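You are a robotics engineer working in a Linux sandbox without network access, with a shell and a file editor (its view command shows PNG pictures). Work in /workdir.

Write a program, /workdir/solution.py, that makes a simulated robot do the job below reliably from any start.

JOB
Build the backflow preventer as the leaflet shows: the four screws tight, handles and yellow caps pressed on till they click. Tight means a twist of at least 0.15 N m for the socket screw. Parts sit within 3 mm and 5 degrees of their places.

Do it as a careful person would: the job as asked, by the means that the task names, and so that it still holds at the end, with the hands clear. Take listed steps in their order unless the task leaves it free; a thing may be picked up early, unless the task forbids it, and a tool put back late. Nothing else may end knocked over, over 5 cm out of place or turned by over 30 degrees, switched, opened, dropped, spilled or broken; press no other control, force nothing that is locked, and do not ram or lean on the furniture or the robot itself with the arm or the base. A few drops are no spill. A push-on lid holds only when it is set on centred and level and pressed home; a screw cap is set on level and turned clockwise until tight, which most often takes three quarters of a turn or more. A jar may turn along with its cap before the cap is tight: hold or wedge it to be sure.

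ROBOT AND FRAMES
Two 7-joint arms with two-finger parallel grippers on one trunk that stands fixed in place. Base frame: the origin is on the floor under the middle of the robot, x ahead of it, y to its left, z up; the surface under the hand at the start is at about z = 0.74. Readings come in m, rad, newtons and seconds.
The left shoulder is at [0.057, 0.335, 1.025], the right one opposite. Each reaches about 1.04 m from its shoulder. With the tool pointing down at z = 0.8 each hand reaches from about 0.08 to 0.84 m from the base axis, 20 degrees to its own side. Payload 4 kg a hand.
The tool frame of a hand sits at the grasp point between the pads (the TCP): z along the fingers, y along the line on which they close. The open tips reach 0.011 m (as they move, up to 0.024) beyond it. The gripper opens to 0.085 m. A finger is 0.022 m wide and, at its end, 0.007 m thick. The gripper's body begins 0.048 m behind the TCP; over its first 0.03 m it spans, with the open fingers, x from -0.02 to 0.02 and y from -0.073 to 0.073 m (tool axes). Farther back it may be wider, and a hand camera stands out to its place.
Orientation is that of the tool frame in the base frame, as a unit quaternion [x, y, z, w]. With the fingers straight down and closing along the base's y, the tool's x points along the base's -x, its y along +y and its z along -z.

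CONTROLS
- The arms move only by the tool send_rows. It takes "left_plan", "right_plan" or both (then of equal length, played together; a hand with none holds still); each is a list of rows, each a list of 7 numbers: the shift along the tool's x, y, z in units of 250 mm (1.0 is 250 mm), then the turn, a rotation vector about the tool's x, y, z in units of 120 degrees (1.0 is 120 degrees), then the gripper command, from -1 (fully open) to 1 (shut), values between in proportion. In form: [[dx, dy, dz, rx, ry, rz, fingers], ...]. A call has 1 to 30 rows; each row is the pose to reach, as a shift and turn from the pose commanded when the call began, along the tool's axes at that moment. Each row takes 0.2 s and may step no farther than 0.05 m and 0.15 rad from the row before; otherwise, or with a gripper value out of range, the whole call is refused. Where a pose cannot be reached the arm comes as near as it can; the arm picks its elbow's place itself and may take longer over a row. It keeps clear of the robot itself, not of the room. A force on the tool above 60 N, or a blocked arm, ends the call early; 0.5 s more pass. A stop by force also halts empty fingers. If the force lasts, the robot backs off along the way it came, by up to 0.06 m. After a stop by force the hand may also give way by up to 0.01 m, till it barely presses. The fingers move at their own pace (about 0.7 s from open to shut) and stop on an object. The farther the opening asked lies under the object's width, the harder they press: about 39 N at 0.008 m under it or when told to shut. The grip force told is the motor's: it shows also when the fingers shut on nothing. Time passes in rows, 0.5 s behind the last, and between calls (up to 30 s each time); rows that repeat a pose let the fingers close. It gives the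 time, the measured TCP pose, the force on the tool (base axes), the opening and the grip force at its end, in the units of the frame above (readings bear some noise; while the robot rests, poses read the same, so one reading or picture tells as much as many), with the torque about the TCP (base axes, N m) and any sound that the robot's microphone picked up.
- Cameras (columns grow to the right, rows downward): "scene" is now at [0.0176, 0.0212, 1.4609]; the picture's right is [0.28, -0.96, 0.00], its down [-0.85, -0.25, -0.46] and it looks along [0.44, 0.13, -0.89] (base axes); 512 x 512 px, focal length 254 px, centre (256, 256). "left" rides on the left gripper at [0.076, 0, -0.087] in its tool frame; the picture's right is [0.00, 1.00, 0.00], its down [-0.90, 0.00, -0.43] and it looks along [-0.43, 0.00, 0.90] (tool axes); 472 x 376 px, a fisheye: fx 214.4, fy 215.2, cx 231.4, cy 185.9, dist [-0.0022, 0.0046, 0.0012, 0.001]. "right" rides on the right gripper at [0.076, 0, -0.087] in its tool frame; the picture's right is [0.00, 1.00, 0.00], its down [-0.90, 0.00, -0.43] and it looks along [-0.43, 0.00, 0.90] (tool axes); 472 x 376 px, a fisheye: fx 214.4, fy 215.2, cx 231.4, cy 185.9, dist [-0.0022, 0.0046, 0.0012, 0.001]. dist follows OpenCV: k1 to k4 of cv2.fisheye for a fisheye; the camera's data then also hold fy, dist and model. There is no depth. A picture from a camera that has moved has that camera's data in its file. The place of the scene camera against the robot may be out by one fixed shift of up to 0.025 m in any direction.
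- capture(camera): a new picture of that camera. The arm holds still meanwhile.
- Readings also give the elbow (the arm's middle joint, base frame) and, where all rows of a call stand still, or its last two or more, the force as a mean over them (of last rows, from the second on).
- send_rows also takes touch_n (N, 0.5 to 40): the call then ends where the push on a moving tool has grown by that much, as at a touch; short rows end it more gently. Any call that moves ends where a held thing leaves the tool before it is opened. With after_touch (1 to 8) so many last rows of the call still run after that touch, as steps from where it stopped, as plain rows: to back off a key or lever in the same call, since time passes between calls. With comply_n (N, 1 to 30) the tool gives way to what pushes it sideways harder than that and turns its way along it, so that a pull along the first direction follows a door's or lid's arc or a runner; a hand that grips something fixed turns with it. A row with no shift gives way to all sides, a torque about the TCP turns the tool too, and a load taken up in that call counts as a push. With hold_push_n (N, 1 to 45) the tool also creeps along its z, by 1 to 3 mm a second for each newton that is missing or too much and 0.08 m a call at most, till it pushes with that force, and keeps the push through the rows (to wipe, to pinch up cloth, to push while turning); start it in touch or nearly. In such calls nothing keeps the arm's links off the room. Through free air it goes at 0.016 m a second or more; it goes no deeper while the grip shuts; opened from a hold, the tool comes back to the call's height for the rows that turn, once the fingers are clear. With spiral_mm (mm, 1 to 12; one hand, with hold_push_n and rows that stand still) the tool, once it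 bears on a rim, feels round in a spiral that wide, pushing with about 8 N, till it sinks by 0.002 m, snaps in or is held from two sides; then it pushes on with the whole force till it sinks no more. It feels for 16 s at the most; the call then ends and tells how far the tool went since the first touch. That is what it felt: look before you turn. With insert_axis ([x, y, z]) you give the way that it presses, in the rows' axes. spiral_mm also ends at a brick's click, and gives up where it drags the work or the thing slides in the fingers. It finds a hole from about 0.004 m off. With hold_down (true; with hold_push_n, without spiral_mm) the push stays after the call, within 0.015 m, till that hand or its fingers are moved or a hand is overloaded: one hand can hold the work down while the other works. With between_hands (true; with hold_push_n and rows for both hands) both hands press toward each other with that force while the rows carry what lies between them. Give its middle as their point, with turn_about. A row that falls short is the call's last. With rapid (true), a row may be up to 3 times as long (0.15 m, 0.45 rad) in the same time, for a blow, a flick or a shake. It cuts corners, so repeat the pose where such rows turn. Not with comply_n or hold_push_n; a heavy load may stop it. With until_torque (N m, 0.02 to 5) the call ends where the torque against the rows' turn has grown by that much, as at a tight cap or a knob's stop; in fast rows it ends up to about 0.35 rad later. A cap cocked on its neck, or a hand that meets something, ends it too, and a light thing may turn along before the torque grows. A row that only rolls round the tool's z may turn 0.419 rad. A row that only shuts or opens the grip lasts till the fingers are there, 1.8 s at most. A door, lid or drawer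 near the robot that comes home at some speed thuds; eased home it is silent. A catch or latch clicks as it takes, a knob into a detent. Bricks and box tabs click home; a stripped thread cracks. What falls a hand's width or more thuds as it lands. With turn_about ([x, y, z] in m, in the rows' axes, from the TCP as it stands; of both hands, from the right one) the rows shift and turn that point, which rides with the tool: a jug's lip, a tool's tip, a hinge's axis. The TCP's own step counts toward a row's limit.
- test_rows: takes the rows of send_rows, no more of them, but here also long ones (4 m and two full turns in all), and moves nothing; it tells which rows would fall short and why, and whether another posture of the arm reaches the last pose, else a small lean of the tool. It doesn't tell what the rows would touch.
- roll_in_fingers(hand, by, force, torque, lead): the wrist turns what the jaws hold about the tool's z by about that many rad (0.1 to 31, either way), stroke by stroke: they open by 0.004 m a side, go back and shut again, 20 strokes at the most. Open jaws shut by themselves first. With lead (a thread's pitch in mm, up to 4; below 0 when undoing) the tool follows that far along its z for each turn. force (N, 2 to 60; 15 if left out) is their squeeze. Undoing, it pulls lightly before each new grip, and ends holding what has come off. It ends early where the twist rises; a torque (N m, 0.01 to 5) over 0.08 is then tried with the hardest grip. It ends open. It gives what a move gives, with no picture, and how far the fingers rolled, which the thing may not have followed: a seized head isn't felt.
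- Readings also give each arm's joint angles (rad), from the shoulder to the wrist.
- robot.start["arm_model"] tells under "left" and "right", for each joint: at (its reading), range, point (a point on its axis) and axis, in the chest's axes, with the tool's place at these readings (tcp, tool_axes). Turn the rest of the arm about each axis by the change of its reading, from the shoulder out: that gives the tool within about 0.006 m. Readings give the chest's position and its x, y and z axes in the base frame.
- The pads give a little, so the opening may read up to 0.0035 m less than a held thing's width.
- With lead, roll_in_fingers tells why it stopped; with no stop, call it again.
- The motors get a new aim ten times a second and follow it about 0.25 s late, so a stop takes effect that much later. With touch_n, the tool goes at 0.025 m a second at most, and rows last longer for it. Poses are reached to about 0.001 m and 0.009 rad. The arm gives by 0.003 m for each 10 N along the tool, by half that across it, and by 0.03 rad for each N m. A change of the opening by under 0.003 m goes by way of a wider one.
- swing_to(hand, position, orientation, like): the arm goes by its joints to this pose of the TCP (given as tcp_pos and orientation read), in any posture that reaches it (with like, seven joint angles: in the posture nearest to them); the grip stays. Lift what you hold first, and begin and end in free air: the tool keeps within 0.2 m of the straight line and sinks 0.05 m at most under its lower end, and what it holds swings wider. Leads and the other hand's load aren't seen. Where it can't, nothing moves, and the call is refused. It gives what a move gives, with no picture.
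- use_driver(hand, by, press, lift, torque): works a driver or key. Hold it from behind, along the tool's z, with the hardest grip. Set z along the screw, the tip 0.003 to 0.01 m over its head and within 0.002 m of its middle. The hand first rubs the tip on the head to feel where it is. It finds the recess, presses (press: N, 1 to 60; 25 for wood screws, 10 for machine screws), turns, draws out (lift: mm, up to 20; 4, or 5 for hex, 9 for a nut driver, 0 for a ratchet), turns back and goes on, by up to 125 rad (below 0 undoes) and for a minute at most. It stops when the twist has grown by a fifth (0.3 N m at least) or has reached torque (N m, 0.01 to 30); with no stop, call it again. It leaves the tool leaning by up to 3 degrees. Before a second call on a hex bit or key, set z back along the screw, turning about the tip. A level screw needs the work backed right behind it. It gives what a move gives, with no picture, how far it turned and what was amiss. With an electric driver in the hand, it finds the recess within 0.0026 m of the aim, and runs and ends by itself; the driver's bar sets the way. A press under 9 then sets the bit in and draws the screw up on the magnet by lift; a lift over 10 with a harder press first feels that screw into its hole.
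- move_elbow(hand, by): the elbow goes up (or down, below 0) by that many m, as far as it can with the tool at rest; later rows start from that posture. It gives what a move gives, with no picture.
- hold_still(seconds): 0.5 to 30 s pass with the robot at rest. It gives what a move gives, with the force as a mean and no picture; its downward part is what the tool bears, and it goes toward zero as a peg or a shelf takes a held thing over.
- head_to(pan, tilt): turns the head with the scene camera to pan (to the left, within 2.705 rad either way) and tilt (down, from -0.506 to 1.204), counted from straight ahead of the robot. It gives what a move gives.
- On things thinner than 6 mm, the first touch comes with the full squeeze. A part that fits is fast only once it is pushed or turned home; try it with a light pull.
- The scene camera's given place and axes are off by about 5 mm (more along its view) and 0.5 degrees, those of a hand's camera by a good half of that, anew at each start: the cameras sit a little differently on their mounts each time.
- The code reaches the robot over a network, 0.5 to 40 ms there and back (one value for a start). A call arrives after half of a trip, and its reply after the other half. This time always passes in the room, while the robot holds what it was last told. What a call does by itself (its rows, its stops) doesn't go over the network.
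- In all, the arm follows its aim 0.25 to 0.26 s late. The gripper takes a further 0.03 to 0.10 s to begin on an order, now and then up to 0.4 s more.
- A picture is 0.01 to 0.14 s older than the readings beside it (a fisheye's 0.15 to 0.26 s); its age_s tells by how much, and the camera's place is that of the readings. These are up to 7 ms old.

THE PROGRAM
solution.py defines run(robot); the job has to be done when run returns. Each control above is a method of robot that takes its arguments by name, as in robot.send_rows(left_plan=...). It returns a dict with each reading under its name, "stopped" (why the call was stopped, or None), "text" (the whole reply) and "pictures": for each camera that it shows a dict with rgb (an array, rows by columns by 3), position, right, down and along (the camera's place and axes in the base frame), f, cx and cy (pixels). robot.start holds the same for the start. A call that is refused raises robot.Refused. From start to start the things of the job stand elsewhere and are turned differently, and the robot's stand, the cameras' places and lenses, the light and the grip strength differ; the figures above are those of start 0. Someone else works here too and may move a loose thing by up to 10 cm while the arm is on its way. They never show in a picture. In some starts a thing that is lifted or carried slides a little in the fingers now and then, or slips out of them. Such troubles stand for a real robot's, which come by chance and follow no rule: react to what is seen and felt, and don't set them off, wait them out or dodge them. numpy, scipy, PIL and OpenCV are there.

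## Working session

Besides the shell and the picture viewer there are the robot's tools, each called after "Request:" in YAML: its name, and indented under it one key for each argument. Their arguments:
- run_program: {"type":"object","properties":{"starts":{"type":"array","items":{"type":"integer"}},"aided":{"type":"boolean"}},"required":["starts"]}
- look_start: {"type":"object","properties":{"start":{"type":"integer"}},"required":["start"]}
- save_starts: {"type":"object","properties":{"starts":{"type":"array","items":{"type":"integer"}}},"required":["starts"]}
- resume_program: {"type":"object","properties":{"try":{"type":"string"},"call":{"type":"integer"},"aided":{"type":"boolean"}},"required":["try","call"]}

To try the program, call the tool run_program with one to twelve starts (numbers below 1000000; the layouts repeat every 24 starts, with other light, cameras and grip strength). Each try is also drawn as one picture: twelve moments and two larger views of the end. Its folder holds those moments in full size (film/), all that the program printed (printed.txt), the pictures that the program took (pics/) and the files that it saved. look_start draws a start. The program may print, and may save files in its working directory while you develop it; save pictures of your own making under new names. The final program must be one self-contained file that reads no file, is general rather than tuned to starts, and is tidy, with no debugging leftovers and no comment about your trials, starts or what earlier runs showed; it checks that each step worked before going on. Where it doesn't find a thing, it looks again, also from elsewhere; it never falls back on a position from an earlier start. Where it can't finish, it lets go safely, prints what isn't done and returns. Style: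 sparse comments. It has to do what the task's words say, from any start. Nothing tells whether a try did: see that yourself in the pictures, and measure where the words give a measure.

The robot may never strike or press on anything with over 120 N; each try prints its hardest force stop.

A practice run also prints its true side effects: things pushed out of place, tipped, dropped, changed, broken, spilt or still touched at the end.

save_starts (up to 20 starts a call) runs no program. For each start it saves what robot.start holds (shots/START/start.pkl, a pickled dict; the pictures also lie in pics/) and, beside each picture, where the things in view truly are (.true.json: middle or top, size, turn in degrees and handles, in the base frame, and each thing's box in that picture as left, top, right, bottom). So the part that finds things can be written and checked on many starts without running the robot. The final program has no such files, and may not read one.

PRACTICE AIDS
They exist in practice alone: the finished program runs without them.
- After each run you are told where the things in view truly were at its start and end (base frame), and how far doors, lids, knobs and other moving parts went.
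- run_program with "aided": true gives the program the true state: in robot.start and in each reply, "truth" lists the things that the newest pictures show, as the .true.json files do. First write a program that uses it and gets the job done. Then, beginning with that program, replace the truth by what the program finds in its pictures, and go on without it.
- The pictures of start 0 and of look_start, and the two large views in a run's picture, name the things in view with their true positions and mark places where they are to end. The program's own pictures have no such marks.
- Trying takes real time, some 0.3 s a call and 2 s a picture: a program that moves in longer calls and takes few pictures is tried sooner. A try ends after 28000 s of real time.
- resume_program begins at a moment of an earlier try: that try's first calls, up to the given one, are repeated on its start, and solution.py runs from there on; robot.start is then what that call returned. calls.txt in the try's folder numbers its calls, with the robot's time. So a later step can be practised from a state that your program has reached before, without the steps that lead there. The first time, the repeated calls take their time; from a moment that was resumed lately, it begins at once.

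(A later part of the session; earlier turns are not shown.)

View /workdir/w1.png

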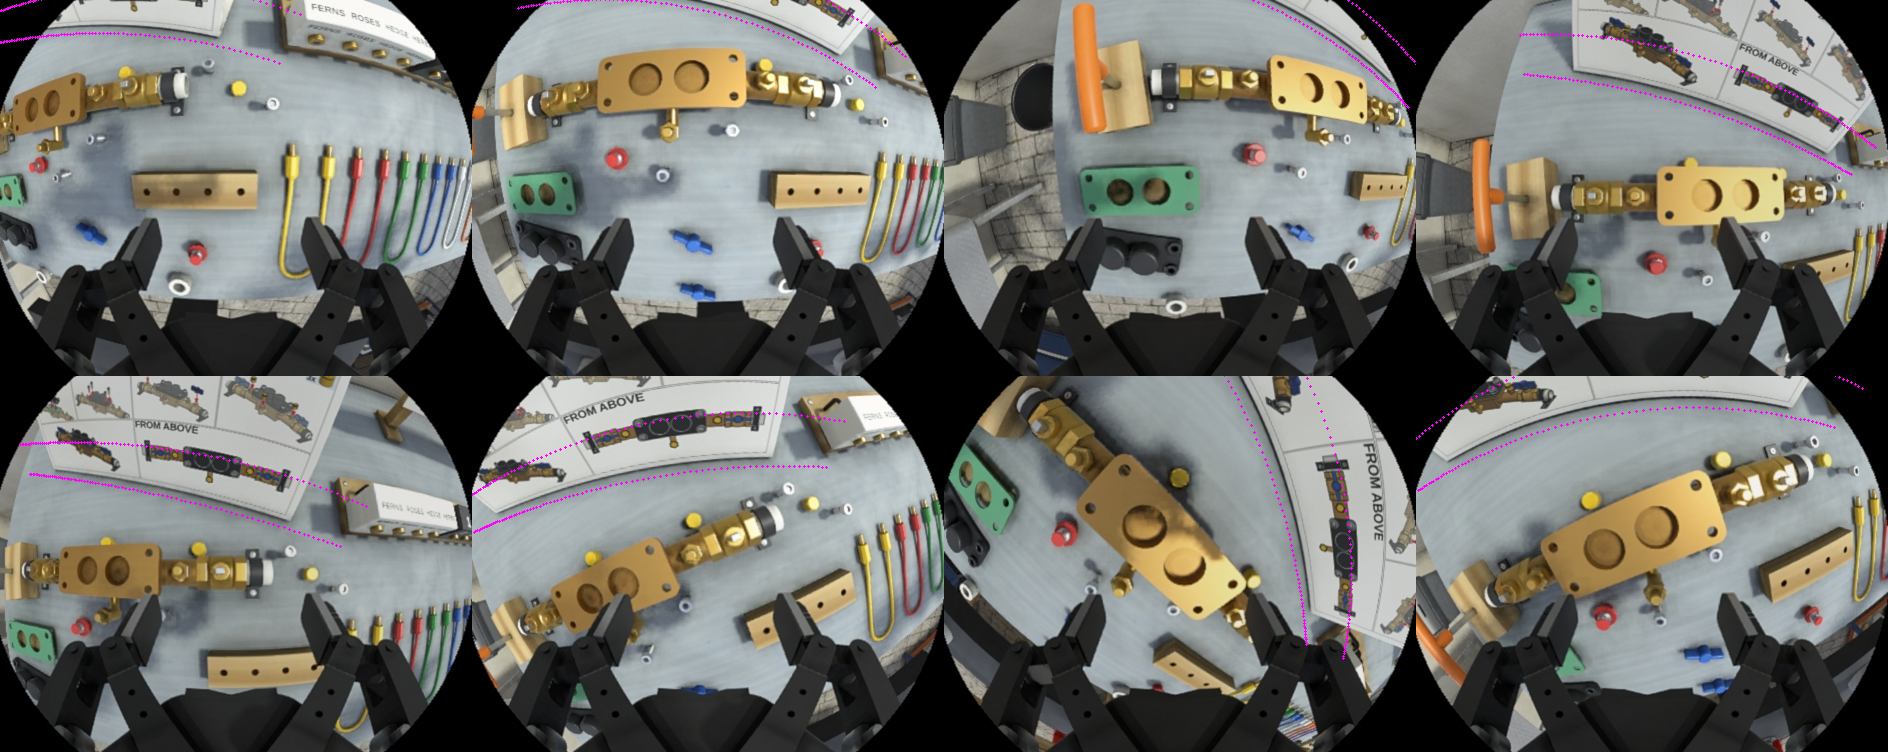

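```bash
cd /workdir && wc -l src/*.py && cat src/g_job.py
```

```text
   193 src/a_geometry.py
    32 src/b_models.py
   168 src/c_vision.py
   249 src/d_arm.py
   510 src/e_finding.py
   189 src/f_planning.py
   767 src/g_job.py
  2108 total


# ---------------------------------------------------------------- the bench

CRUISE = 150.0


class Bench:
    """What is known of the things on the bench, and what to do next with them."""

    def __init__(self, arms, body, leaflet):
        self.arms, self.body, self.table = arms, body, body @ at(z=-FLANGE_HEIGHT)
        self.area = self.table @ at(-90, -70)
        self.leaflet = plane(leaflet @ spin(y=LEAFLET_LEAN - PI / 2) @ at(165, 0), 165, 300, 7).reshape(-1, 3)
        self.loose, self.fitted, self.before, self.failures = [], [], [], []
        self.clutter = self.unseen = np.zeros((0, 3))
        self.mishap = self.area[:3, 3]

    def built(self):
        return [(BODY, self.body)] + [part.placed for part in self.fitted]

    def stock(self, kind):
        return [part for part in self.loose if part.kind is kind]

    def open_places(self, kind):
        places = [self.body @ at(x, y, kind.home) for x, y in kind.places]
        return [place for place in places
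                if not any(part.kind is kind and distance(part.pose, place) < 12 for part in self.fitted)]

    def needed(self, kind):
        return len(self.open_places(kind)) if kind.places else 1

    def lacks(self, kind):
        return len(self.stock(kind)) < self.needed(kind)

    def known(self, without=None):
        return np.vstack([apply(self.body, BODY_POINTS)]
                         + [part.points for part in self.loose + self.fitted if part is not without])

    def surroundings(self, centre, without=None):
        clouds = np.vstack([self.known(without), self.leaflet]), self.clutter, self.unseen
        return Surroundings(self.table[2, 3], clouds, centre[:3, 3], self.failures)

    def take_stock(self, views, kinds):
        """Finds the standing parts of these kinds; where too few show, those known before are kept."""
        views = [view.without(self.built()) for view in views]
        found = find_standing(views, [kind for kind in kinds if self.needed(kind)], self.area)
        parts, self.loose = distinct([p for p in self.loose if p.kind not in kinds] + found + self.loose), []
        for part in parts:
            if self.lacks(part.kind):
                self.loose.append(part)
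                log('   found', part.kind.name, '%.2f' % getattr(part, 'score', 0), part.pose[:3, 3], '%.0f' % np.degrees(heading(part.pose)))  #D

    def map_clutter(self, views):
        views = [view.without([part.placed for part in self.loose]) for view in views]
        self.before = views[:8]
        self.clutter = find_clutter([view.without(self.built()) for view in views], self.area)
        feet = self.clutter[self.clutter[:, 2] < self.table[2, 3] + 10][::3]
        feet = feet[KDTree(self.known()[:, :2]).query(feet[:, :2])[0] > 12]
        self.unseen = np.vstack([feet + height * UP for height in (26, 51, 76)])

    def add_found(self, part):
        """Takes note of a part that was looked for, if it was found. It may happen to sit in its place."""
        if part:
            footprint = KDTree(part.points[:, :2])
            self.clutter, self.unseen = (cloud[footprint.query(cloud[:, :2])[0] > 6]
                                         for cloud in (self.clutter, self.unseen))
            place = next(filter(part.sits_at, self.open_places(part.kind)), None)
            if place is None or part.kind.clicks:
                self.loose.append(part)
            else:
                self.fitted.append(Part(part.kind, place))

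    def ledges(self):
        """The heights above the flange at which a fallen part may lie on the body."""
        return (-12, 2, 11) + (34,) * any(part.kind.shape is COVER for part in self.fitted)

    def strays(self, sightings, kind):
        """The sightings, best first, that are not of a part that is known already."""
        sightings = sorted(sightings, key=lambda part: -part.score * part.weight ** 0.15)
        return distinct(sightings, [part for part in self.loose + self.fitted if part.kind is kind])

    def find_lost(self, views, kind):
        """Rough sightings of a lost part, on the body and on the bench. The other parts are found anew."""
        self.take_stock(views, [other for other in (BLOCK, *KINDS.values()) if other is not kind])
        views = [view.without([part.placed for part in self.loose]) for view in views]
        plausible = partial(plausibility, views, table=self.table[2, 3], built=self.built())
        ledges = [(self.body @ at(-10, 0, z), 55, 190) for z in self.ledges()]
        found = find_lying(views, self.before, kind, ledges, self.built(), 1, 3, plausible)
        views, before = ([view.without(self.built()) for view in some] for some in (views, self.before))
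        found += find_lying(views, before, kind, [(self.area, *AREA)], [], 0, 30, plausible)
        for part in found:
            part.score *= 1 - 0.3 * ramp(math.hypot(*(part.middle - self.mishap)[:2]), 60, 220)
        return self.strays(found, kind)

    def find_exactly(self, views, rough):
        """The part that close views show about here, if any. It most likely lies flat on the table."""
        kind, built = rough.kind, self.built()
        x, y, _ = apply(inverse(self.body), rough.middle)
        heights = [z - FLANGE_HEIGHT for z in (0, 9, 18, 27)] + [*self.ledges()] * int(abs(x) < 75 and abs(y) < 200)
        reach = 30 + np.abs(kind.shape.hull).max()
        areas = [(self.body @ at(x, y, z), reach, reach) for z in heights]
        plausible = partial(plausibility, views, table=self.table[2, 3], built=built)
        others = built + [part.placed for part in self.loose if distance(part.pose, rough.pose) < 100]
        flat = find_lying(views, [], kind, areas[:1], others, 0, 3, plausible)
        propped = [replace(part, score=0.8 * part.score)
                   for part in find_lying(views, [], kind, areas, others, 1, 3, plausible)]
        found = self.strays(flat + propped, kind)
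        log('   sightings', *['\n      %s %.2f/%.0f %s %.2f' % ('flat' if p in flat else 'prop', p.score, p.weight, p.middle.round(1), p.pose[2, 2]) for p in sorted(flat + propped, key=lambda p: -p.score * p.weight ** 0.15)[:5]])  #D
        if found and found[0].score > 0.25:
            return Part(kind, settled(found[0].pose, kind, self.table[2, 3]), examined=True)
        return None

    def overhead(self, poses, load):
        """The poses, raised till the hand and its load pass over what is near them."""
        cloud = np.vstack([self.known(), self.clutter, self.unseen])
        raised = []
        for pose in poses:
            foot, clear = pose[2, 3] - 25, self.table[2, 3] + CRUISE
            if load:
                shape = load.part.kind.shape
                foot = min(foot, shape.lowest(pose @ load.held))
                if lean(pose) < 0.35:
                    away = np.linalg.norm(cloud[:, :2] - pose[:2, 3], axis=1) - np.abs(shape.hull[:, :2]).max() - 30
                    clear = np.clip(np.max(cloud[:, 2] + 18 - 0.6 * np.maximum(away, 0)), self.table[2, 3] + 45, clear)
            raised.append(shifted(pose, max(clear - foot, 0) * UP))
        return raised

    def grasps(self, part, *choices, without=None):
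        return grasps(self.arms, part, self.built(), self.surroundings(part.pose, without or part), *choices)

    def releases(self, kind, grips, without=None):
        return [releases(self.arms, kind, place, self.surroundings(place, without), grips)
                for place in self.open_places(kind)]

    def plan(self, kind, current):
        """The next part of this kind, where it goes (None: out of its corner) and how."""
        parts, places = self.stock(kind), self.open_places(kind)
        part = next((part for part in parts if not part.upright or part.pose[2, 3] > self.table[2, 3] + 30), None)
        if part is None:
            puts = self.releases(kind, kind.plain_grips)
            picks = [self.grasps(part, kind.plain_grips) for part in parts]
            options = [[combine(pick, put, current) for put in puts] for pick in picks]
            costs = np.minimum([[option.cost for option in row] for row in options], 30)
            i, j = min(zip(*linear_sum_assignment(costs)), key=lambda pair: costs[pair])
            part = parts[i]
            if costs[i, j] < 10:
                return part, places[j], options[i][j]
        grips, picks = self.all_ways(part)
        if part.upright:
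            puts = self.releases(kind, grips, part)
            choices = [(place, combine(picks, put, current)) for place, put in zip(places, puts)]
            if cheapest(option for _, option in choices).cost > 12 + kind.rest:
                choices += self.relays(part, grips, picks, puts, current)
        else:
            choices = self.rightings(part, picks, current)
        if cheapest(picks.values()).cost > 10 and part.top[2] < self.table[2, 3] + 31.5:
            drag = best_drag(self.arms, part, self.surroundings(part.pose, part))
            choices.append((None, replace(drag, cost=drag.cost + (18 if part.upright else 35))))
        place, option = min(choices, key=lambda choice: choice[1].cost, default=(None, Option()))
        if option.cost == math.inf:
            self.loose.remove(part)
            raise Failed(f"no hand can take a {kind.name} to its place")
        return part, place, option

    def all_ways(self, part):
        """The grips worth a thought on an awkward part, and their picks."""
        every = part.kind.grips + (part.kind.side_grips if not part.upright else [])
        picks = self.grasps(part, every, (14, 7))
        good = best_grips(picks, 16)
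        return [grip for grip in every if grip.plain or grip in good], picks

    def free_spots(self, part):
        """Spots in front of the body with the most room round them."""
        cloud = np.vstack([self.known(part), self.clutter])
        spots = [self.table @ at(x, y) for x, y in product(range(-260, -80, 15), range(-135, 136, 15))]
        room = KDTree(cloud[:, :2]).query([spot[:2, 3] for spot in spots])[0]
        merit = np.minimum(room, 70) - [0.08 * math.hypot(spot[0, 3] - 450, spot[1, 3]) for spot in spots]
        chosen = []
        for k in np.argsort(-merit):
            if room[k] > 25 and all(distance(spots[k], other) > 45 for other in chosen):
                chosen.append(spots[k])
        return chosen[:3]

    def relays(self, part, grips, picks, puts, current):
        """Free spots on the bench where a hand can leave the part for a better grip."""
        kind, choices = part.kind, []
        for spot, yaw in product(self.free_spots(part), [0] if kind.round else np.arange(6) * PI / 6):
            there = self.grasps(Part(kind, spot @ at(yaw=yaw)), grips, without=part)
            first = combine(picks, there, current, 0.3)
            second = cheapest(combine(there, put, first.arm) for put in puts)
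            choices.append((spot @ at(yaw=yaw), replace(first, cost=first.cost + second.cost + 3)))
        return choices

    def rightings(self, part, picks, current):
        """Free spots where a hand can stand a toppled part up, or else lay it down so that this can be done next."""
        kind, spots = part.kind, self.free_spots(part)
        around = {id(spot): self.surroundings(spot, part) for spot in spots}

        def puts(spot, stance, grips, count=12):
            places = [spot @ at(yaw=k * PI / 6) @ stance for k in range(count)]
            return [(place, releases(self.arms, kind, place, around[id(spot)], grips)) for place in places]

        def standing(grips):
            return [put for spot in spots for put in puts(spot, np.eye(4), grips, 1 if kind.round else 6)]

        def suited(stance, count):
            return best_grips(picks, count, lambda grip: setting_cost(kind, grip, stance))

        choices = [(place, combine(picks, put, current)) for place, put in standing(suited(np.eye(4), 24))]
        for fall, (stance, _) in enumerate(kind.stances):
            if lean(stance) > 0.1 and cheapest(option for _, option in choices).cost > 18:
                grips = righting_grips(kind, fall)
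                drop = 0 if suited(stance, 1) else 5
                later, now = standing(grips), suited(at(z=drop) @ stance, 6)
                for spot in spots:
                    for place, put in puts(spot, at(z=drop) @ stance, now):
                        first = combine(picks, put, current, 0.5)
                        if first.cost < math.inf:
                            there = grasps(self.arms, Part(kind, at(z=-drop) @ place), self.built(), around[id(spot)], grips)
                            second = cheapest(combine(there, last, first.arm) for _, last in later)
                            choices.append((place, replace(first, cost=first.cost + min(second.cost, 40) + 2 + drop)))
        return choices

    def early_moves(self):
        """Moves to free spots for the parts that the cover would shut in."""
        cover = Part(KINDS["cover"], self.open_places(KINDS["cover"])[0])
        for part in list(self.loose):
            if part.kind.name in ("screw", "handle", "cap") and distance(part.pose, self.table) < 130:
                self.fitted.append(cover)
                later = cheapest(self.grasps(part, part.kind.plain_grips).values()).cost
                if later > 10:
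                    later = cheapest(self.grasps(part, part.kind.grips, (14, 7)).values()).cost
                self.fitted.remove(cover)
                if later > 10:
                    grips, picks = self.all_ways(part)
                    choices = self.relays(part, grips, picks, self.releases(part.kind, grips), None)
                    if choices and cheapest(picks.values()).cost < (later - 4 if later < 20 else 25):
                        yield part, *min(choices, key=lambda choice: choice[1].cost)

    def driving_pose(self, screw, current):
        """The arm that stands straightest over the screw, and its pose at the start of a stroke beside the dome."""
        head = apply(screw.pose, (0, 0, 29))
        dome = min((apply(self.body, (*bore, 0)) - head for bore in BORES), key=np.linalg.norm)
        for tilt in np.arange(0, 0.4, 0.02):
            poses = {}
            for arm in self.arms:
                ahead = arm.azimuth(head) + PI
                roll = wrapped(2 * (ahead - math.atan2(dome[1], dome[0]))) / 2
                poses[arm] = tool(head, ahead, -tilt) @ at(z=-20.5, yaw=roll - STROKE / 2)
            able = [arm for arm in self.arms if arm.spare_reach(shifted(poses[arm], 20 * UP)) > 0]
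            if able:
                arm = current if current in able else max(able, key=lambda a: a.spare_reach(poses[a]))
                return arm, poses[arm]
        raise Failed("a screw is out of reach")

    def key_hold(self, key, screws):
        """The arm and the tool's pose on the key that reach it and all these screws."""
< truncated lines 268-448 >
...      raise Failed(f"the {part.kind.name} is not where it was")
        moved, part.pose = seen.pose @ inverse(part.pose), seen.pose
        return moved

    # -- one part

    def approach(self, part, option, gap):
        """Brings the hand before the part; returns the grasp as a close look corrects it."""
        self.use(option.arm)
        option.arm.aim_fingers(gap)
        self.travel(option.arm, option.grasp @ at(z=-LOOK_BACK))
        return self.look_closely(part) @ option.grasp

    def close_on(self, part, option, grasp):
        arm = self.arm
        try:
            self.feel_along(between(arm.pose, grasp, 5))
            arm.align(grasp, (0, 0, 20), 0.8)
            arm.fingers(0)
            if not -4.5 < arm.gap - option.width < 2:
                log('   gap', arm.gap)  #D
                arm.fingers(option.width + option.margin)
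                arm.move(grasp @ at(z=-LOOK_BACK), 8)
                raise Failed(f"the fingers missed the {part.kind.name}")
        except Failed:
            self.bench.loose.remove(part)
            self.bench.failures.append(grasp)
            raise

    def pick(self, part, option):
        arm = option.arm
        grasp = self.approach(part, option, option.width + option.margin)
        self.close_on(part, option, grasp)
        held = inverse(arm.pose) @ part.pose
        held[1, 3] -= apply(held, part.kind.middle)[1]
        arm.load = Load(part, held, option.width)
        self.bench.loose.remove(part)
        if part.kind.rest and abs(part.pose[2, 3] - self.bench.table[2, 3] - part.kind.rest) < 3:
            self.bench.clutter = np.vstack([self.bench.clutter, part.points])
        lifted = shifted(arm.pose, 3 * UP)
        arm.follow([lifted] + between(lifted, grasp @ inverse(option.grasp) @ option.leave, 8), 0)

    def carry(self, place, lift, doubt=False):
        """Takes the held part to lift above place; returns the tool's pose that has it in place."""
        arm, load = self.arm, self.arm.load
        self.travel(arm, shifted(place @ inverse(load.held), lift * UP))
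        slid = find_slide(arm.look(), arm.pose, load) if doubt or load.part.kind is KEY else None
        if slid is not None:
            log('SLID')  #D
            load.held = slid
            way = way_down(load.part.kind, place @ inverse(slid))
            cost = self.bench.surroundings(place).cost(hand_shape(load.width + 7), way) + posture_cost(arm, way[:2])
            if cost == math.inf:
                raise Failed(f"the {load.part.kind.name} has slid in the fingers")
            arm.move(shifted(way[0], lift * UP), 5)
        return place @ inverse(load.held)

    def release(self):
        arm = self.arm
        arm.relax()
        load, arm.load = arm.load, None
        arm.fingers(load.width + 7)
        arm.level(arm.pose[2, 3] + 45, 6, 2)

    def set_down(self, place):
        part = self.arm.load.part
        self.arm.touch_down(shifted(self.carry(place, 20), -8 * UP), 2)
        self.release()
        self.bench.add_found(self.examine(Part(part.kind, place)))

    def insert(self, place):
        kind = self.arm.load.part.kind
        if not any(self.probe(place, self.carry(place, kind.hover + 8, doubt), probes)
                   for doubt, probes in ((False, NEAR), (True, NEAR + FAR))):
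            raise Failed(f"the {kind.name} does not go in")
        self.release()

    def probe(self, place, release, probes):
        """Lowers the held part, feeling round for the way wherever it meets a rim; tells whether it got home."""
        arm, load, kind = self.arm, self.arm.load, self.arm.load.part.kind
        tips = apply(inverse(load.held), [(x, 0, fingertip(load.width)) for x in (-11, 11)])
        overhang = max(0, -tips[:, 2].min())
        arm.heard = ""

        def height():
            return (arm.pose @ load.held)[2, 3] - place[2, 3]

        def push(line, start, end, force):
            lifts = np.linspace(start, end, math.ceil((start - end) / 1.5) + 1)
            arm.follow([shifted(line, lift * UP) for lift in lifts], 1, touch_n=force)
            log('   push %.1f' % height(), ((arm.pose @ load.held) - place)[:2, 3], arm.force, arm.heard)  #D

        def home(line):
            if not kind.clicks:
                push(line, height() - 1, -5, 6)
                return height() < 1 + overhang
            for depth, force in ((-5, 15), (-9, 25)):
                if "snap" not in arm.heard and height() > depth + 2 and (force < 20 or height() < 4):
                    push(line, height() - 1, depth, force)
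                    arm.call(self.robot.hold_still, seconds=0.5)
            return "snap" in arm.heard

        arm.move(shifted(release, (kind.entry + 2) * UP), 5, touch_n=5, settle=0)
        barrier = max(kind.entry, height() - 2.5)
        for aside in apply(at(yaw=heading(release)), probes):
            line = shifted(release, aside)
            push(line, barrier + 1.5, barrier - 2.4, 4)
            if height() < barrier - 1.2 or "snap" in arm.heard:
                if home(line):
                    return True
                barrier = height()
            elif height() > barrier + 0.7:
                barrier = height()
        arm.relax()
        arm.level(arm.pose[2, 3] + kind.hover + 8 - height(), 4)
        return False

    def drag(self, part, option):
        arm = option.arm
        press = self.approach(part, option, option.width)
        self.bench.loose.remove(part)
        self.bench.failures.append(press)
        self.feel_along(between(arm.pose, shifted(press, 3 * UP), 5))
        arm.touch_down(shifted(press, -4 * UP), 1)
        shift = (option.release - option.grasp)[:3, 3]
        down = shifted(press, (arm.pose[2, 3] - press[2, 3] - 1.3) * UP)
        arm.follow([down] + between(down, shifted(down, shift), 3), 0)
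        arm.level(arm.pose[2, 3] + 6)
        arm.move(arm.pose @ at(z=-LOOK_BACK), 10)
        self.bench.add_found(self.examine(Part(part.kind, shifted(part.pose, 0.7 * shift))))

    def confirm(self, part):
        """Checks by sight that a part which went home by feel has stayed there."""
        view, built = self.arm.look(), self.bench.built()
        rise = fit([view], part.kind.shape, lambda n: part.pose @ at(*n), [0.3, 0.3, 4], (5, 3, 2, 1.5), built)[2]
        points, tangents = view.outline(part.kind.shape, part.pose, built)
        match = view.agreement(*view.trace(part.pose @ at(z=rise), points, tangents)).mean() if len(points) else 0
        log('   inspect', part.kind.name, '%.2f %.1f' % (match, rise))  #D
        if match < 0.2 or rise > 3:
            seen = self.examine(part)
            if seen and not seen.sits_at(part.pose, 2):
                self.bench.add_found(seen)
                raise Failed(f"the {part.kind.name} is not in its place")

    def advance(self, part, place, option):
        """Takes a part to a place on the body or the bench; with no place, out of its corner."""
        kind = part.kind
        log('PLAN', kind.name, option.arm.side, 'cost %.1f' % option.cost, 'tilt %.2f' % lean(option.grasp), 'w %.0f+%.0f' % (option.width, option.margin), (inverse(self.bench.body) @ part.pose)[:3, 3], '->', place if place is None else (inverse(self.bench.body) @ place)[:3, 3], 'tilt %.2f' % lean(option.release))  #D
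        if place is None:
            return self.drag(part, option)
        self.pick(part, option)
        turn = heading(inverse(place) @ option.release @ self.arm.load.held)
        place = place @ at(yaw=turn if kind.round else PI * round(turn / PI))
        if place[2, 3] < self.bench.table[2, 3] + 30:
            return self.set_down(place)
        self.insert(place)
        part.pose = place
        if not kind.clicks:
            self.confirm(part)
        self.bench.fitted.append(part)

    def let_go(self):
        """Puts back what the hand still holds, and lifts the hand clear."""
        arm = self.arm
        for _ in range(2):
            with suppress(Failed):
                arm.relax()
                if arm.load and arm.load.part.kind is KEY:
                    self.insert(arm.load.part.pose)
                elif arm.load:
                    self.set_down(arm.load.part.pose)
        if arm.load:
            arm.touch_down(shifted(arm.pose, -200 * UP), 5)
            self.release()
        self.rise()

    def persist(self, step, *arguments, tries=3):
        for left in reversed(range(tries)):
            try:
                return step(*arguments)
            except Failed as trouble:
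                log('TROUBLE', trouble)  #D
                self.bench.mishap = self.arm.pose[:3, 3]
                self.let_go()
                if not left or isinstance(trouble, Lost):
                    raise

    def fit_next(self, kind):
        """Fits one part, after as many searches and moves on the bench as that takes."""
        bench = self.bench
        count = bench.needed(kind)
        for _ in range(6):
            self.search(kind)
            if bench.needed(kind) == count:
                self.advance(*bench.plan(kind, self.arm))
            if bench.needed(kind) < count:
                return
        raise Failed(f"a {kind.name} could not be fitted")

    # -- screws

    def take_head(self, screw):
        arm, start = self.bench.driving_pose(screw, self.arm)
        log('HEAD', arm.side, 'tilt %.2f' % lean(start), start[:3, 3])  #D
        self.use(arm)
        arm.aim_fingers(19)
        self.travel(arm, shifted(start, 20 * UP))
        self.feel_along(between(arm.pose, start, 5))
        return start

    def twist(self, start, torque):
        """One stroke of the fingers; tells whether the screw resisted with this torque."""
        arm = self.arm
        arm.align(start, (0, 0, 20), 0.8)
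        arm.fingers(0)
        gripped = arm.gap > 9
        if gripped:
            arm.roll(STROKE, until_torque=torque)
        resisted = bool(arm.stopped)
        log('   twist', torque, resisted, arm.torque[2], arm.reply[arm.side + '_grip_force'])  #D
        arm.fingers(19)
        if not gripped:
            raise Failed("the fingers missed a screw's head")
        arm.move(start, settle=0)
        return resisted

    def run_down(self, screw):
        start, lead = self.take_head(screw), PITCH * STROKE / (2 * PI)
        seated = self.bench.body[2, 3] + SEATED
        while screw.pose[2, 3] > seated + lead:
            self.arm.align(start, (0, 0, 20), 0.8)
            self.arm.ratchet(3, STROKE, lead)
            screw.pose, start = shifted(screw.pose, -3 * lead * UP), shifted(start, -3 * lead * UP)
        if not any(self.twist(start, SNUG) for _ in range(15)):
            raise Failed("a screw does not come down")
        screw.pose[2, 3] = seated
        log('   snug', true_screw(self, screw))  #D

    def tighten_by_hand(self, screw):
        start = self.take_head(screw)
        tight = any(self.twist(start, TIGHT) for _ in range(3))
        log('   by hand', tight, true_screw(self, screw))  #D
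        return tight

    def take_key(self, screws):
        self.search(BLOCK)
        block = self.bench.stock(BLOCK)[0]
        key = block.pose @ KEY_PLACE
        option = self.bench.key_hold(key, screws)
        arm, hold = option.arm, option.grasp
        log('KEY', arm.side, 'cost %.1f' % option.cost, 'tilt %.2f' % lean(hold))  #D
        self.approach(block, replace(option, grasp=key @ hold), option.width + option.margin)
        key = block.pose @ KEY_PLACE
        x, y, yaw = fit([arm.look()], KEY_BAR, lambda n: key @ at(n[0], n[1], 0, n[2]) @ BAR_ON_KEY, [3, 3, 0.05],
                        (5, 4, 3, 2, 1.5))
        log('   bar', np.array([x, y, np.degrees(yaw)]), key[:3, 3])  #D
        key = key @ at(x, y, 0, yaw)
        self.close_on(block, option, key @ hold)
        key = key @ at(yaw=heading(hold))
        held = inverse(arm.pose) @ key
        held[1, 3] -= (held @ BAR_ON_KEY)[1, 3]
        arm.load = Load(Part(KEY, key), held, option.width)
        arm.move(shifted(arm.pose, 48 * UP), 4)

    def turn_key(self, screw):
        """Sets the key on the head and turns it under a light push, till it has dropped in and the screw resists."""
        arm, load = self.arm, self.arm.load
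        start = key_on(arm, screw) @ at(yaw=KEY_STROKE / 2)
        line = self.carry(start, 16)

        def tip():
            return (arm.pose @ load.held)[:3, 3]

        probes, aside = iter(apply(at(yaw=heading(line)), NEAR + FAR)), np.zeros(3)
        for _ in range(30):
            arm.move(shifted(line, aside + 6 * UP), 10, settle=0)
            arm.follow([shifted(line, aside + lift * UP) for lift in np.arange(4.5, -7, -1.5)], 1, touch_n=4)
            met = tip()[2] - start[2, 3]
            arm.move(shifted(arm.pose, -1.5 * UP), settle=0)
            arm.follow([turned(arm.pose, tip(), -turn * UP) for turn in np.linspace(0, KEY_STROKE, 15)[1:]], 1,
                       until_torque=KEY_TIGHT)
            tight, end = bool(arm.stopped), tip()[2] - start[2, 3]
            log('   key', '%.1f %.1f' % (met, end), (tip() - start[:3, 3])[:2], arm.force, tight, '%.2f' % wrapped(heading(line) - heading(arm.pose)), arm.torque[2])  #D
            eased = turned(arm.pose, tip(), 0.09 * UP)
            arm.follow([eased, eased, shifted(eased, 4 * UP), shifted(eased, (8 - end) * UP)], 0)
            if tight:
                return log('   key tight', true_screw(self, screw))  #D
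                return
            if end > max(met - 1.5, -2.5):
                aside = next(probes, aside)
        raise Failed("a screw did not come tight")

    def tighten_with_key(self, screws):
        if screws:
            self.take_key(screws)
            while screws:
                self.turn_key(screws[0])
                del screws[0]
            self.insert(self.arm.load.part.pose)

    def tighten(self):
        bench = self.bench
        screws = [min((part for part in bench.fitted if part.kind.shape is SCREW),
                      key=lambda part: distance(part.pose, bench.body @ at(*hole))) for hole in SCREW_HOLES]
        for screw in screws:
            self.persist(self.run_down, screw)
        self.persist(self.tighten_with_key, [screw for screw in screws if not self.persist(self.tighten_by_hand, screw)])

    def build(self):
        self.survey()
        for move in self.bench.early_moves():
            with suppress(Failed):
                self.persist(self.advance, *move, tries=1)
        for kind in KINDS.values():
            while self.bench.needed(kind):
                self.persist(self.fit_next, kind, tries=5)
            if kind.shape is SCREW:
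                self.tighten()


def run(robot):
    job = Job(robot)
    try:
        job.build()
    except Failed as trouble:
        left = [kind.name for kind in KINDS.values() if not job.bench or job.bench.needed(kind)]
        print(f"Not done: {trouble}. Still to fit: {', '.join(left) or 'nothing'}.")
    with suppress(Failed):
        job.use(None)
```

```bash
cd /workdir && sed -n 262,455p src/g_job.py
```

```text
            facing = at(yaw=PI * (math.cos(heading(key) - arm.azimuth(key[:3, 3])) > 0))
            poses = [key @ facing @ at(z=lift) @ hold for lift in (0, 50)]
            poses += [key_on(arm, screw) @ at(z=lift, yaw=side * KEY_STROKE / 2) @ hold
                      for screw in screws for side in (-1, 0, 1) for lift in (0, 18)]
            options.append(Option(posture_cost(arm, poses) + 4 * tilt, arm, facing @ hold, 16, 18))
        option = cheapest(options)
        if option.cost == math.inf:
            raise Failed("no hand can take the key to the screws")
        return option


def key_on(arm, screw):
    return at(*screw.top, arm.azimuth(screw.top) + PI)


# ---------------------------------------------------------------- the job

OFFSETS = 0, 40, -40
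PITCH = 1.25
SEATED = -8.5
STROKE, KEY_STROKE = 1.35, 1.3
SNUG, TIGHT, KEY_TIGHT = 0.1, 0.19, 0.25
NEAR = [(0, 0, 0)] * 2 + around(0.9, 0)[::2] + around(1.6, 0)
FAR = [(side * x, y, 0) for x in (2.6, 3.8, 5, 6.2) for side in (1, -1) for y in (0, 1.3, -1.3)]


class Job:
    def __init__(self, robot):
        self.robot = robot
        self.arms = [Arm(robot, "left"), Arm(robot, "right")]
        self.arm = self.scout = self.guess = self.bench = None

    # -- moving about

    def rise(self):
        arm = self.arm
        height = self.bench.overhead([arm.pose], arm.load)[0][2, 3] if self.bench else 0
        if arm.pose[2, 3] < height - 5:
            arm.level(height, 18)

    def use(self, arm):
        if self.arm not in (arm, None):
            self.rise()
            self.arm.glide(self.arm.rest_pose())
        self.arm = arm

    def feel_along(self, poses, force=5, settle=0):
        """Moves gently; what stops the hand is kept in mind."""
        arm, start = self.arm, self.arm.pose
        for _ in range(3):
            arm.follow(poses, settle, touch_n=force)
            if not arm.stopped or distance(arm.pose, poses[-1]) < 1.2:
                return
            if np.linalg.norm(arm.force) > 0.6 * force:
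                log('   contact', arm.force, arm.torque, apply(inverse(arm.pose), arm.contact()[-1]))  #D
                self.bench.clutter = np.vstack([self.bench.clutter, arm.contact()])
                back = start[:3, 3] - arm.pose[:3, 3]
                arm.move(shifted(arm.pose, back * min(30 / max(np.linalg.norm(back), 1), 1)), 8)
                break
            poses = poses[min(range(len(poses)), key=lambda k: distance(poses[k], arm.pose)):]
        raise Failed("something is in the hand's way")

    def travel(self, arm, goal):
        self.use(arm)
        self.rise()
        way = self.bench.overhead(arm.across(arm.pulled_in(goal), 25 if arm.load else 40), arm.load)
        arm.follow([arm.pulled_in(pose) for pose in way], 0)
        arm.raise_elbow()
        down = [arm.pulled_in(pose) for pose in between(way[-1], goal, 12)]
        if arm.load:
            arm.follow(down)
        else:
            self.feel_along(down, 7, 2)

    # -- looking

    def view_from(self, arm, pose):
        self.use(arm)
        arm.glide(pose)
        return arm.look()

    def sweep(self, offset):
        """Pictures of the whole bench: its front, the body and what lies behind it."""
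        arm = self.scout
        self.use(arm)
        self.rise()
        rows = [y + offset for y in (170, -20, -220)][::arm.sign]
        spots = ([(-210, y, 190, -0.15) for y in rows] + [(-70, y, 190, -0.2) for y in rows[::-1]]
                 + [(-30, side * 110 * arm.sign - 20 + offset, 200, -0.55) for side in (1, -1)])
        arm.aim_fingers(OPEN)
        return [self.view_from(arm, self.guess @ tool(spot[:3], PI, spot[3]) @ frame(-CAMERA)) for spot in spots]

    def circle(self, arm, body):
        """Pictures of the flange from all sides."""
        ahead = arm.azimuth(body[:3, 3]) - heading(body)
        spots = ((180, -0.3, -30, -90, 75), (250, 0, -10, -20, 55), (180, -0.1, -35, 0, 55), (110, 0, -10, 10, 55),
                 (50, 0, -10, -10, 60), (140, -0.2, -25, 90, 75), (180, -0.2, -150, 100, 150))
        return [self.view_from(arm, body @ tool((x, y * arm.sign, z), ahead + math.radians(yaw) * arm.sign, tilt))
                for yaw, tilt, x, y, z in spots]

    def spot_body(self):
        for head in (None, (0.0, 0.9), (0.5, 0.9), (-0.5, 0.9)):
            if head:
                self.robot.head_to(pan=head[0], tilt=head[1])
            score, body = find_body(View(self.robot.capture(camera="scene")["pictures"]["scene"]))
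            log('body', '%.2f' % score, body[:3, 3])  #D
            if score > 0.15:
                return body
        raise Failed("the body was not found")

    def survey(self):
        for arm in self.arms:
            arm.move(shifted(arm.pose, (-60, 0, 40)))
            arm.unfold()
        guess = self.spot_body()
        first, second = sorted(self.arms, key=lambda arm: np.linalg.norm(arm.shoulder - guess[:3, 3]))
        self.scout, self.guess = first, guess
        for offset in OFFSETS:
            views = self.sweep(offset)
            score, body = find_flange(views[3:], guess)
            log('flange', '%.2f' % score, body[:3, 3])  #D
            if score > 0.15:
                break
        else:
            raise Failed("the body's flange was not found")
        close = self.circle(first, body)
        body = calibrate(views[3:] + close, body, first.mount, [10, 10, 5, 0.05])
        others = self.circle(second, body)
        calibrate(others, body, second.mount, [0.5, 0.5, 0.5, 0.005])
        log('calibrated', body[:3, 3], '%.2f' % np.degrees(heading(body)), first.mount * [1, 1, 1, 1e3, 1e3, 1e3], second.mount * [1, 1, 1, 1e3, 1e3, 1e3])  #D
        if abs(body[2, 3] - FLANGE_HEIGHT - TABLE) < 3:
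            body[2, 3] = TABLE + FLANGE_HEIGHT
        self.bench = Bench(self.arms, body, find_leaflet(views[3:], body))
        views += close + others[-1:]
        self.bench.take_stock(views, [BLOCK, *KINDS.values()])
        self.bench.map_clutter(views)

    def examine(self, rough):
        """Looks at a part closely from several sides; returns it as it lies, if it is there."""
        bench, views = self.bench, []
        around = bench.surroundings(rough.pose)
        for turn in (-2.1, -0.7, 0.7, 2.1):
            option = best_view(self.arms, rough, turn, bench.built(), around, self.arm)
            if option.cost < 25:
                option.arm.aim_fingers(OPEN)
                self.travel(option.arm, option.grasp)
                views.append(option.arm.look())
        found = bench.find_exactly(views, rough) if views else None
        log('EXAMINED', rough.kind.name, len(views), found and (found.middle, found.pose[:3, 2]), truth(self, rough))  #D
        return found

    def search(self, kind):
        """Looks over the bench and the body for parts of this kind that have fallen or been moved."""
        bench = self.bench
        for offset in OFFSETS:
            if bench.lacks(kind) and kind is BLOCK:
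                bench.take_stock(self.sweep(offset), [kind])
            elif bench.lacks(kind):
                for rough in bench.find_lost(self.sweep(offset), kind)[:3]:
                    log('SIGHTING', kind.name, '%.2f' % rough.score, rough.middle, rough.pose[:3, 2])  #D
                    if bench.lacks(kind):
                        bench.add_found(self.examine(rough))
        if bench.lacks(kind):
            raise Lost(f"a {kind.name} was not found")

    def look_closely(self, part):
        """Finds a standing part anew in a picture from close by; returns how it has moved."""
        if part.examined:
            return np.eye(4)
        view, built = self.arm.look(), self.bench.built()
        if hidden(part.spots, view.eye, built) > 0.5:
            log('   close look: hidden')  #D
            return np.eye(4)
        seen = refine([view], part.kind, part.pose, (6, 4, 3, 2, 1.5), built)
        log('   close look', '%.2f' % seen.score, (seen.pose - part.pose)[:2, 3], '%.1f' % np.degrees(heading(seen.pose) - heading(part.pose)))  #D
        if seen.score < 0.25 or distance(seen.pose, part.pose) > 4:
            self.bench.loose.remove(part)
            raise Failed(f"the {part.kind.name} is not where it was")
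        moved, part.pose = seen.pose @ inverse(part.pose), seen.pose
        return moved

    # -- one part

    def approach(self, part, option, gap):
        """Brings the hand before the part; returns the grasp as a close look corrects it."""
        self.use(option.arm)
        option.arm.aim_fingers(gap)
        self.travel(option.arm, option.grasp @ at(z=-LOOK_BACK))
        return self.look_closely(part) @ option.grasp

    def close_on(self, part, option, grasp):
        arm = self.arm
        try:
            self.feel_along(between(arm.pose, grasp, 5))
```

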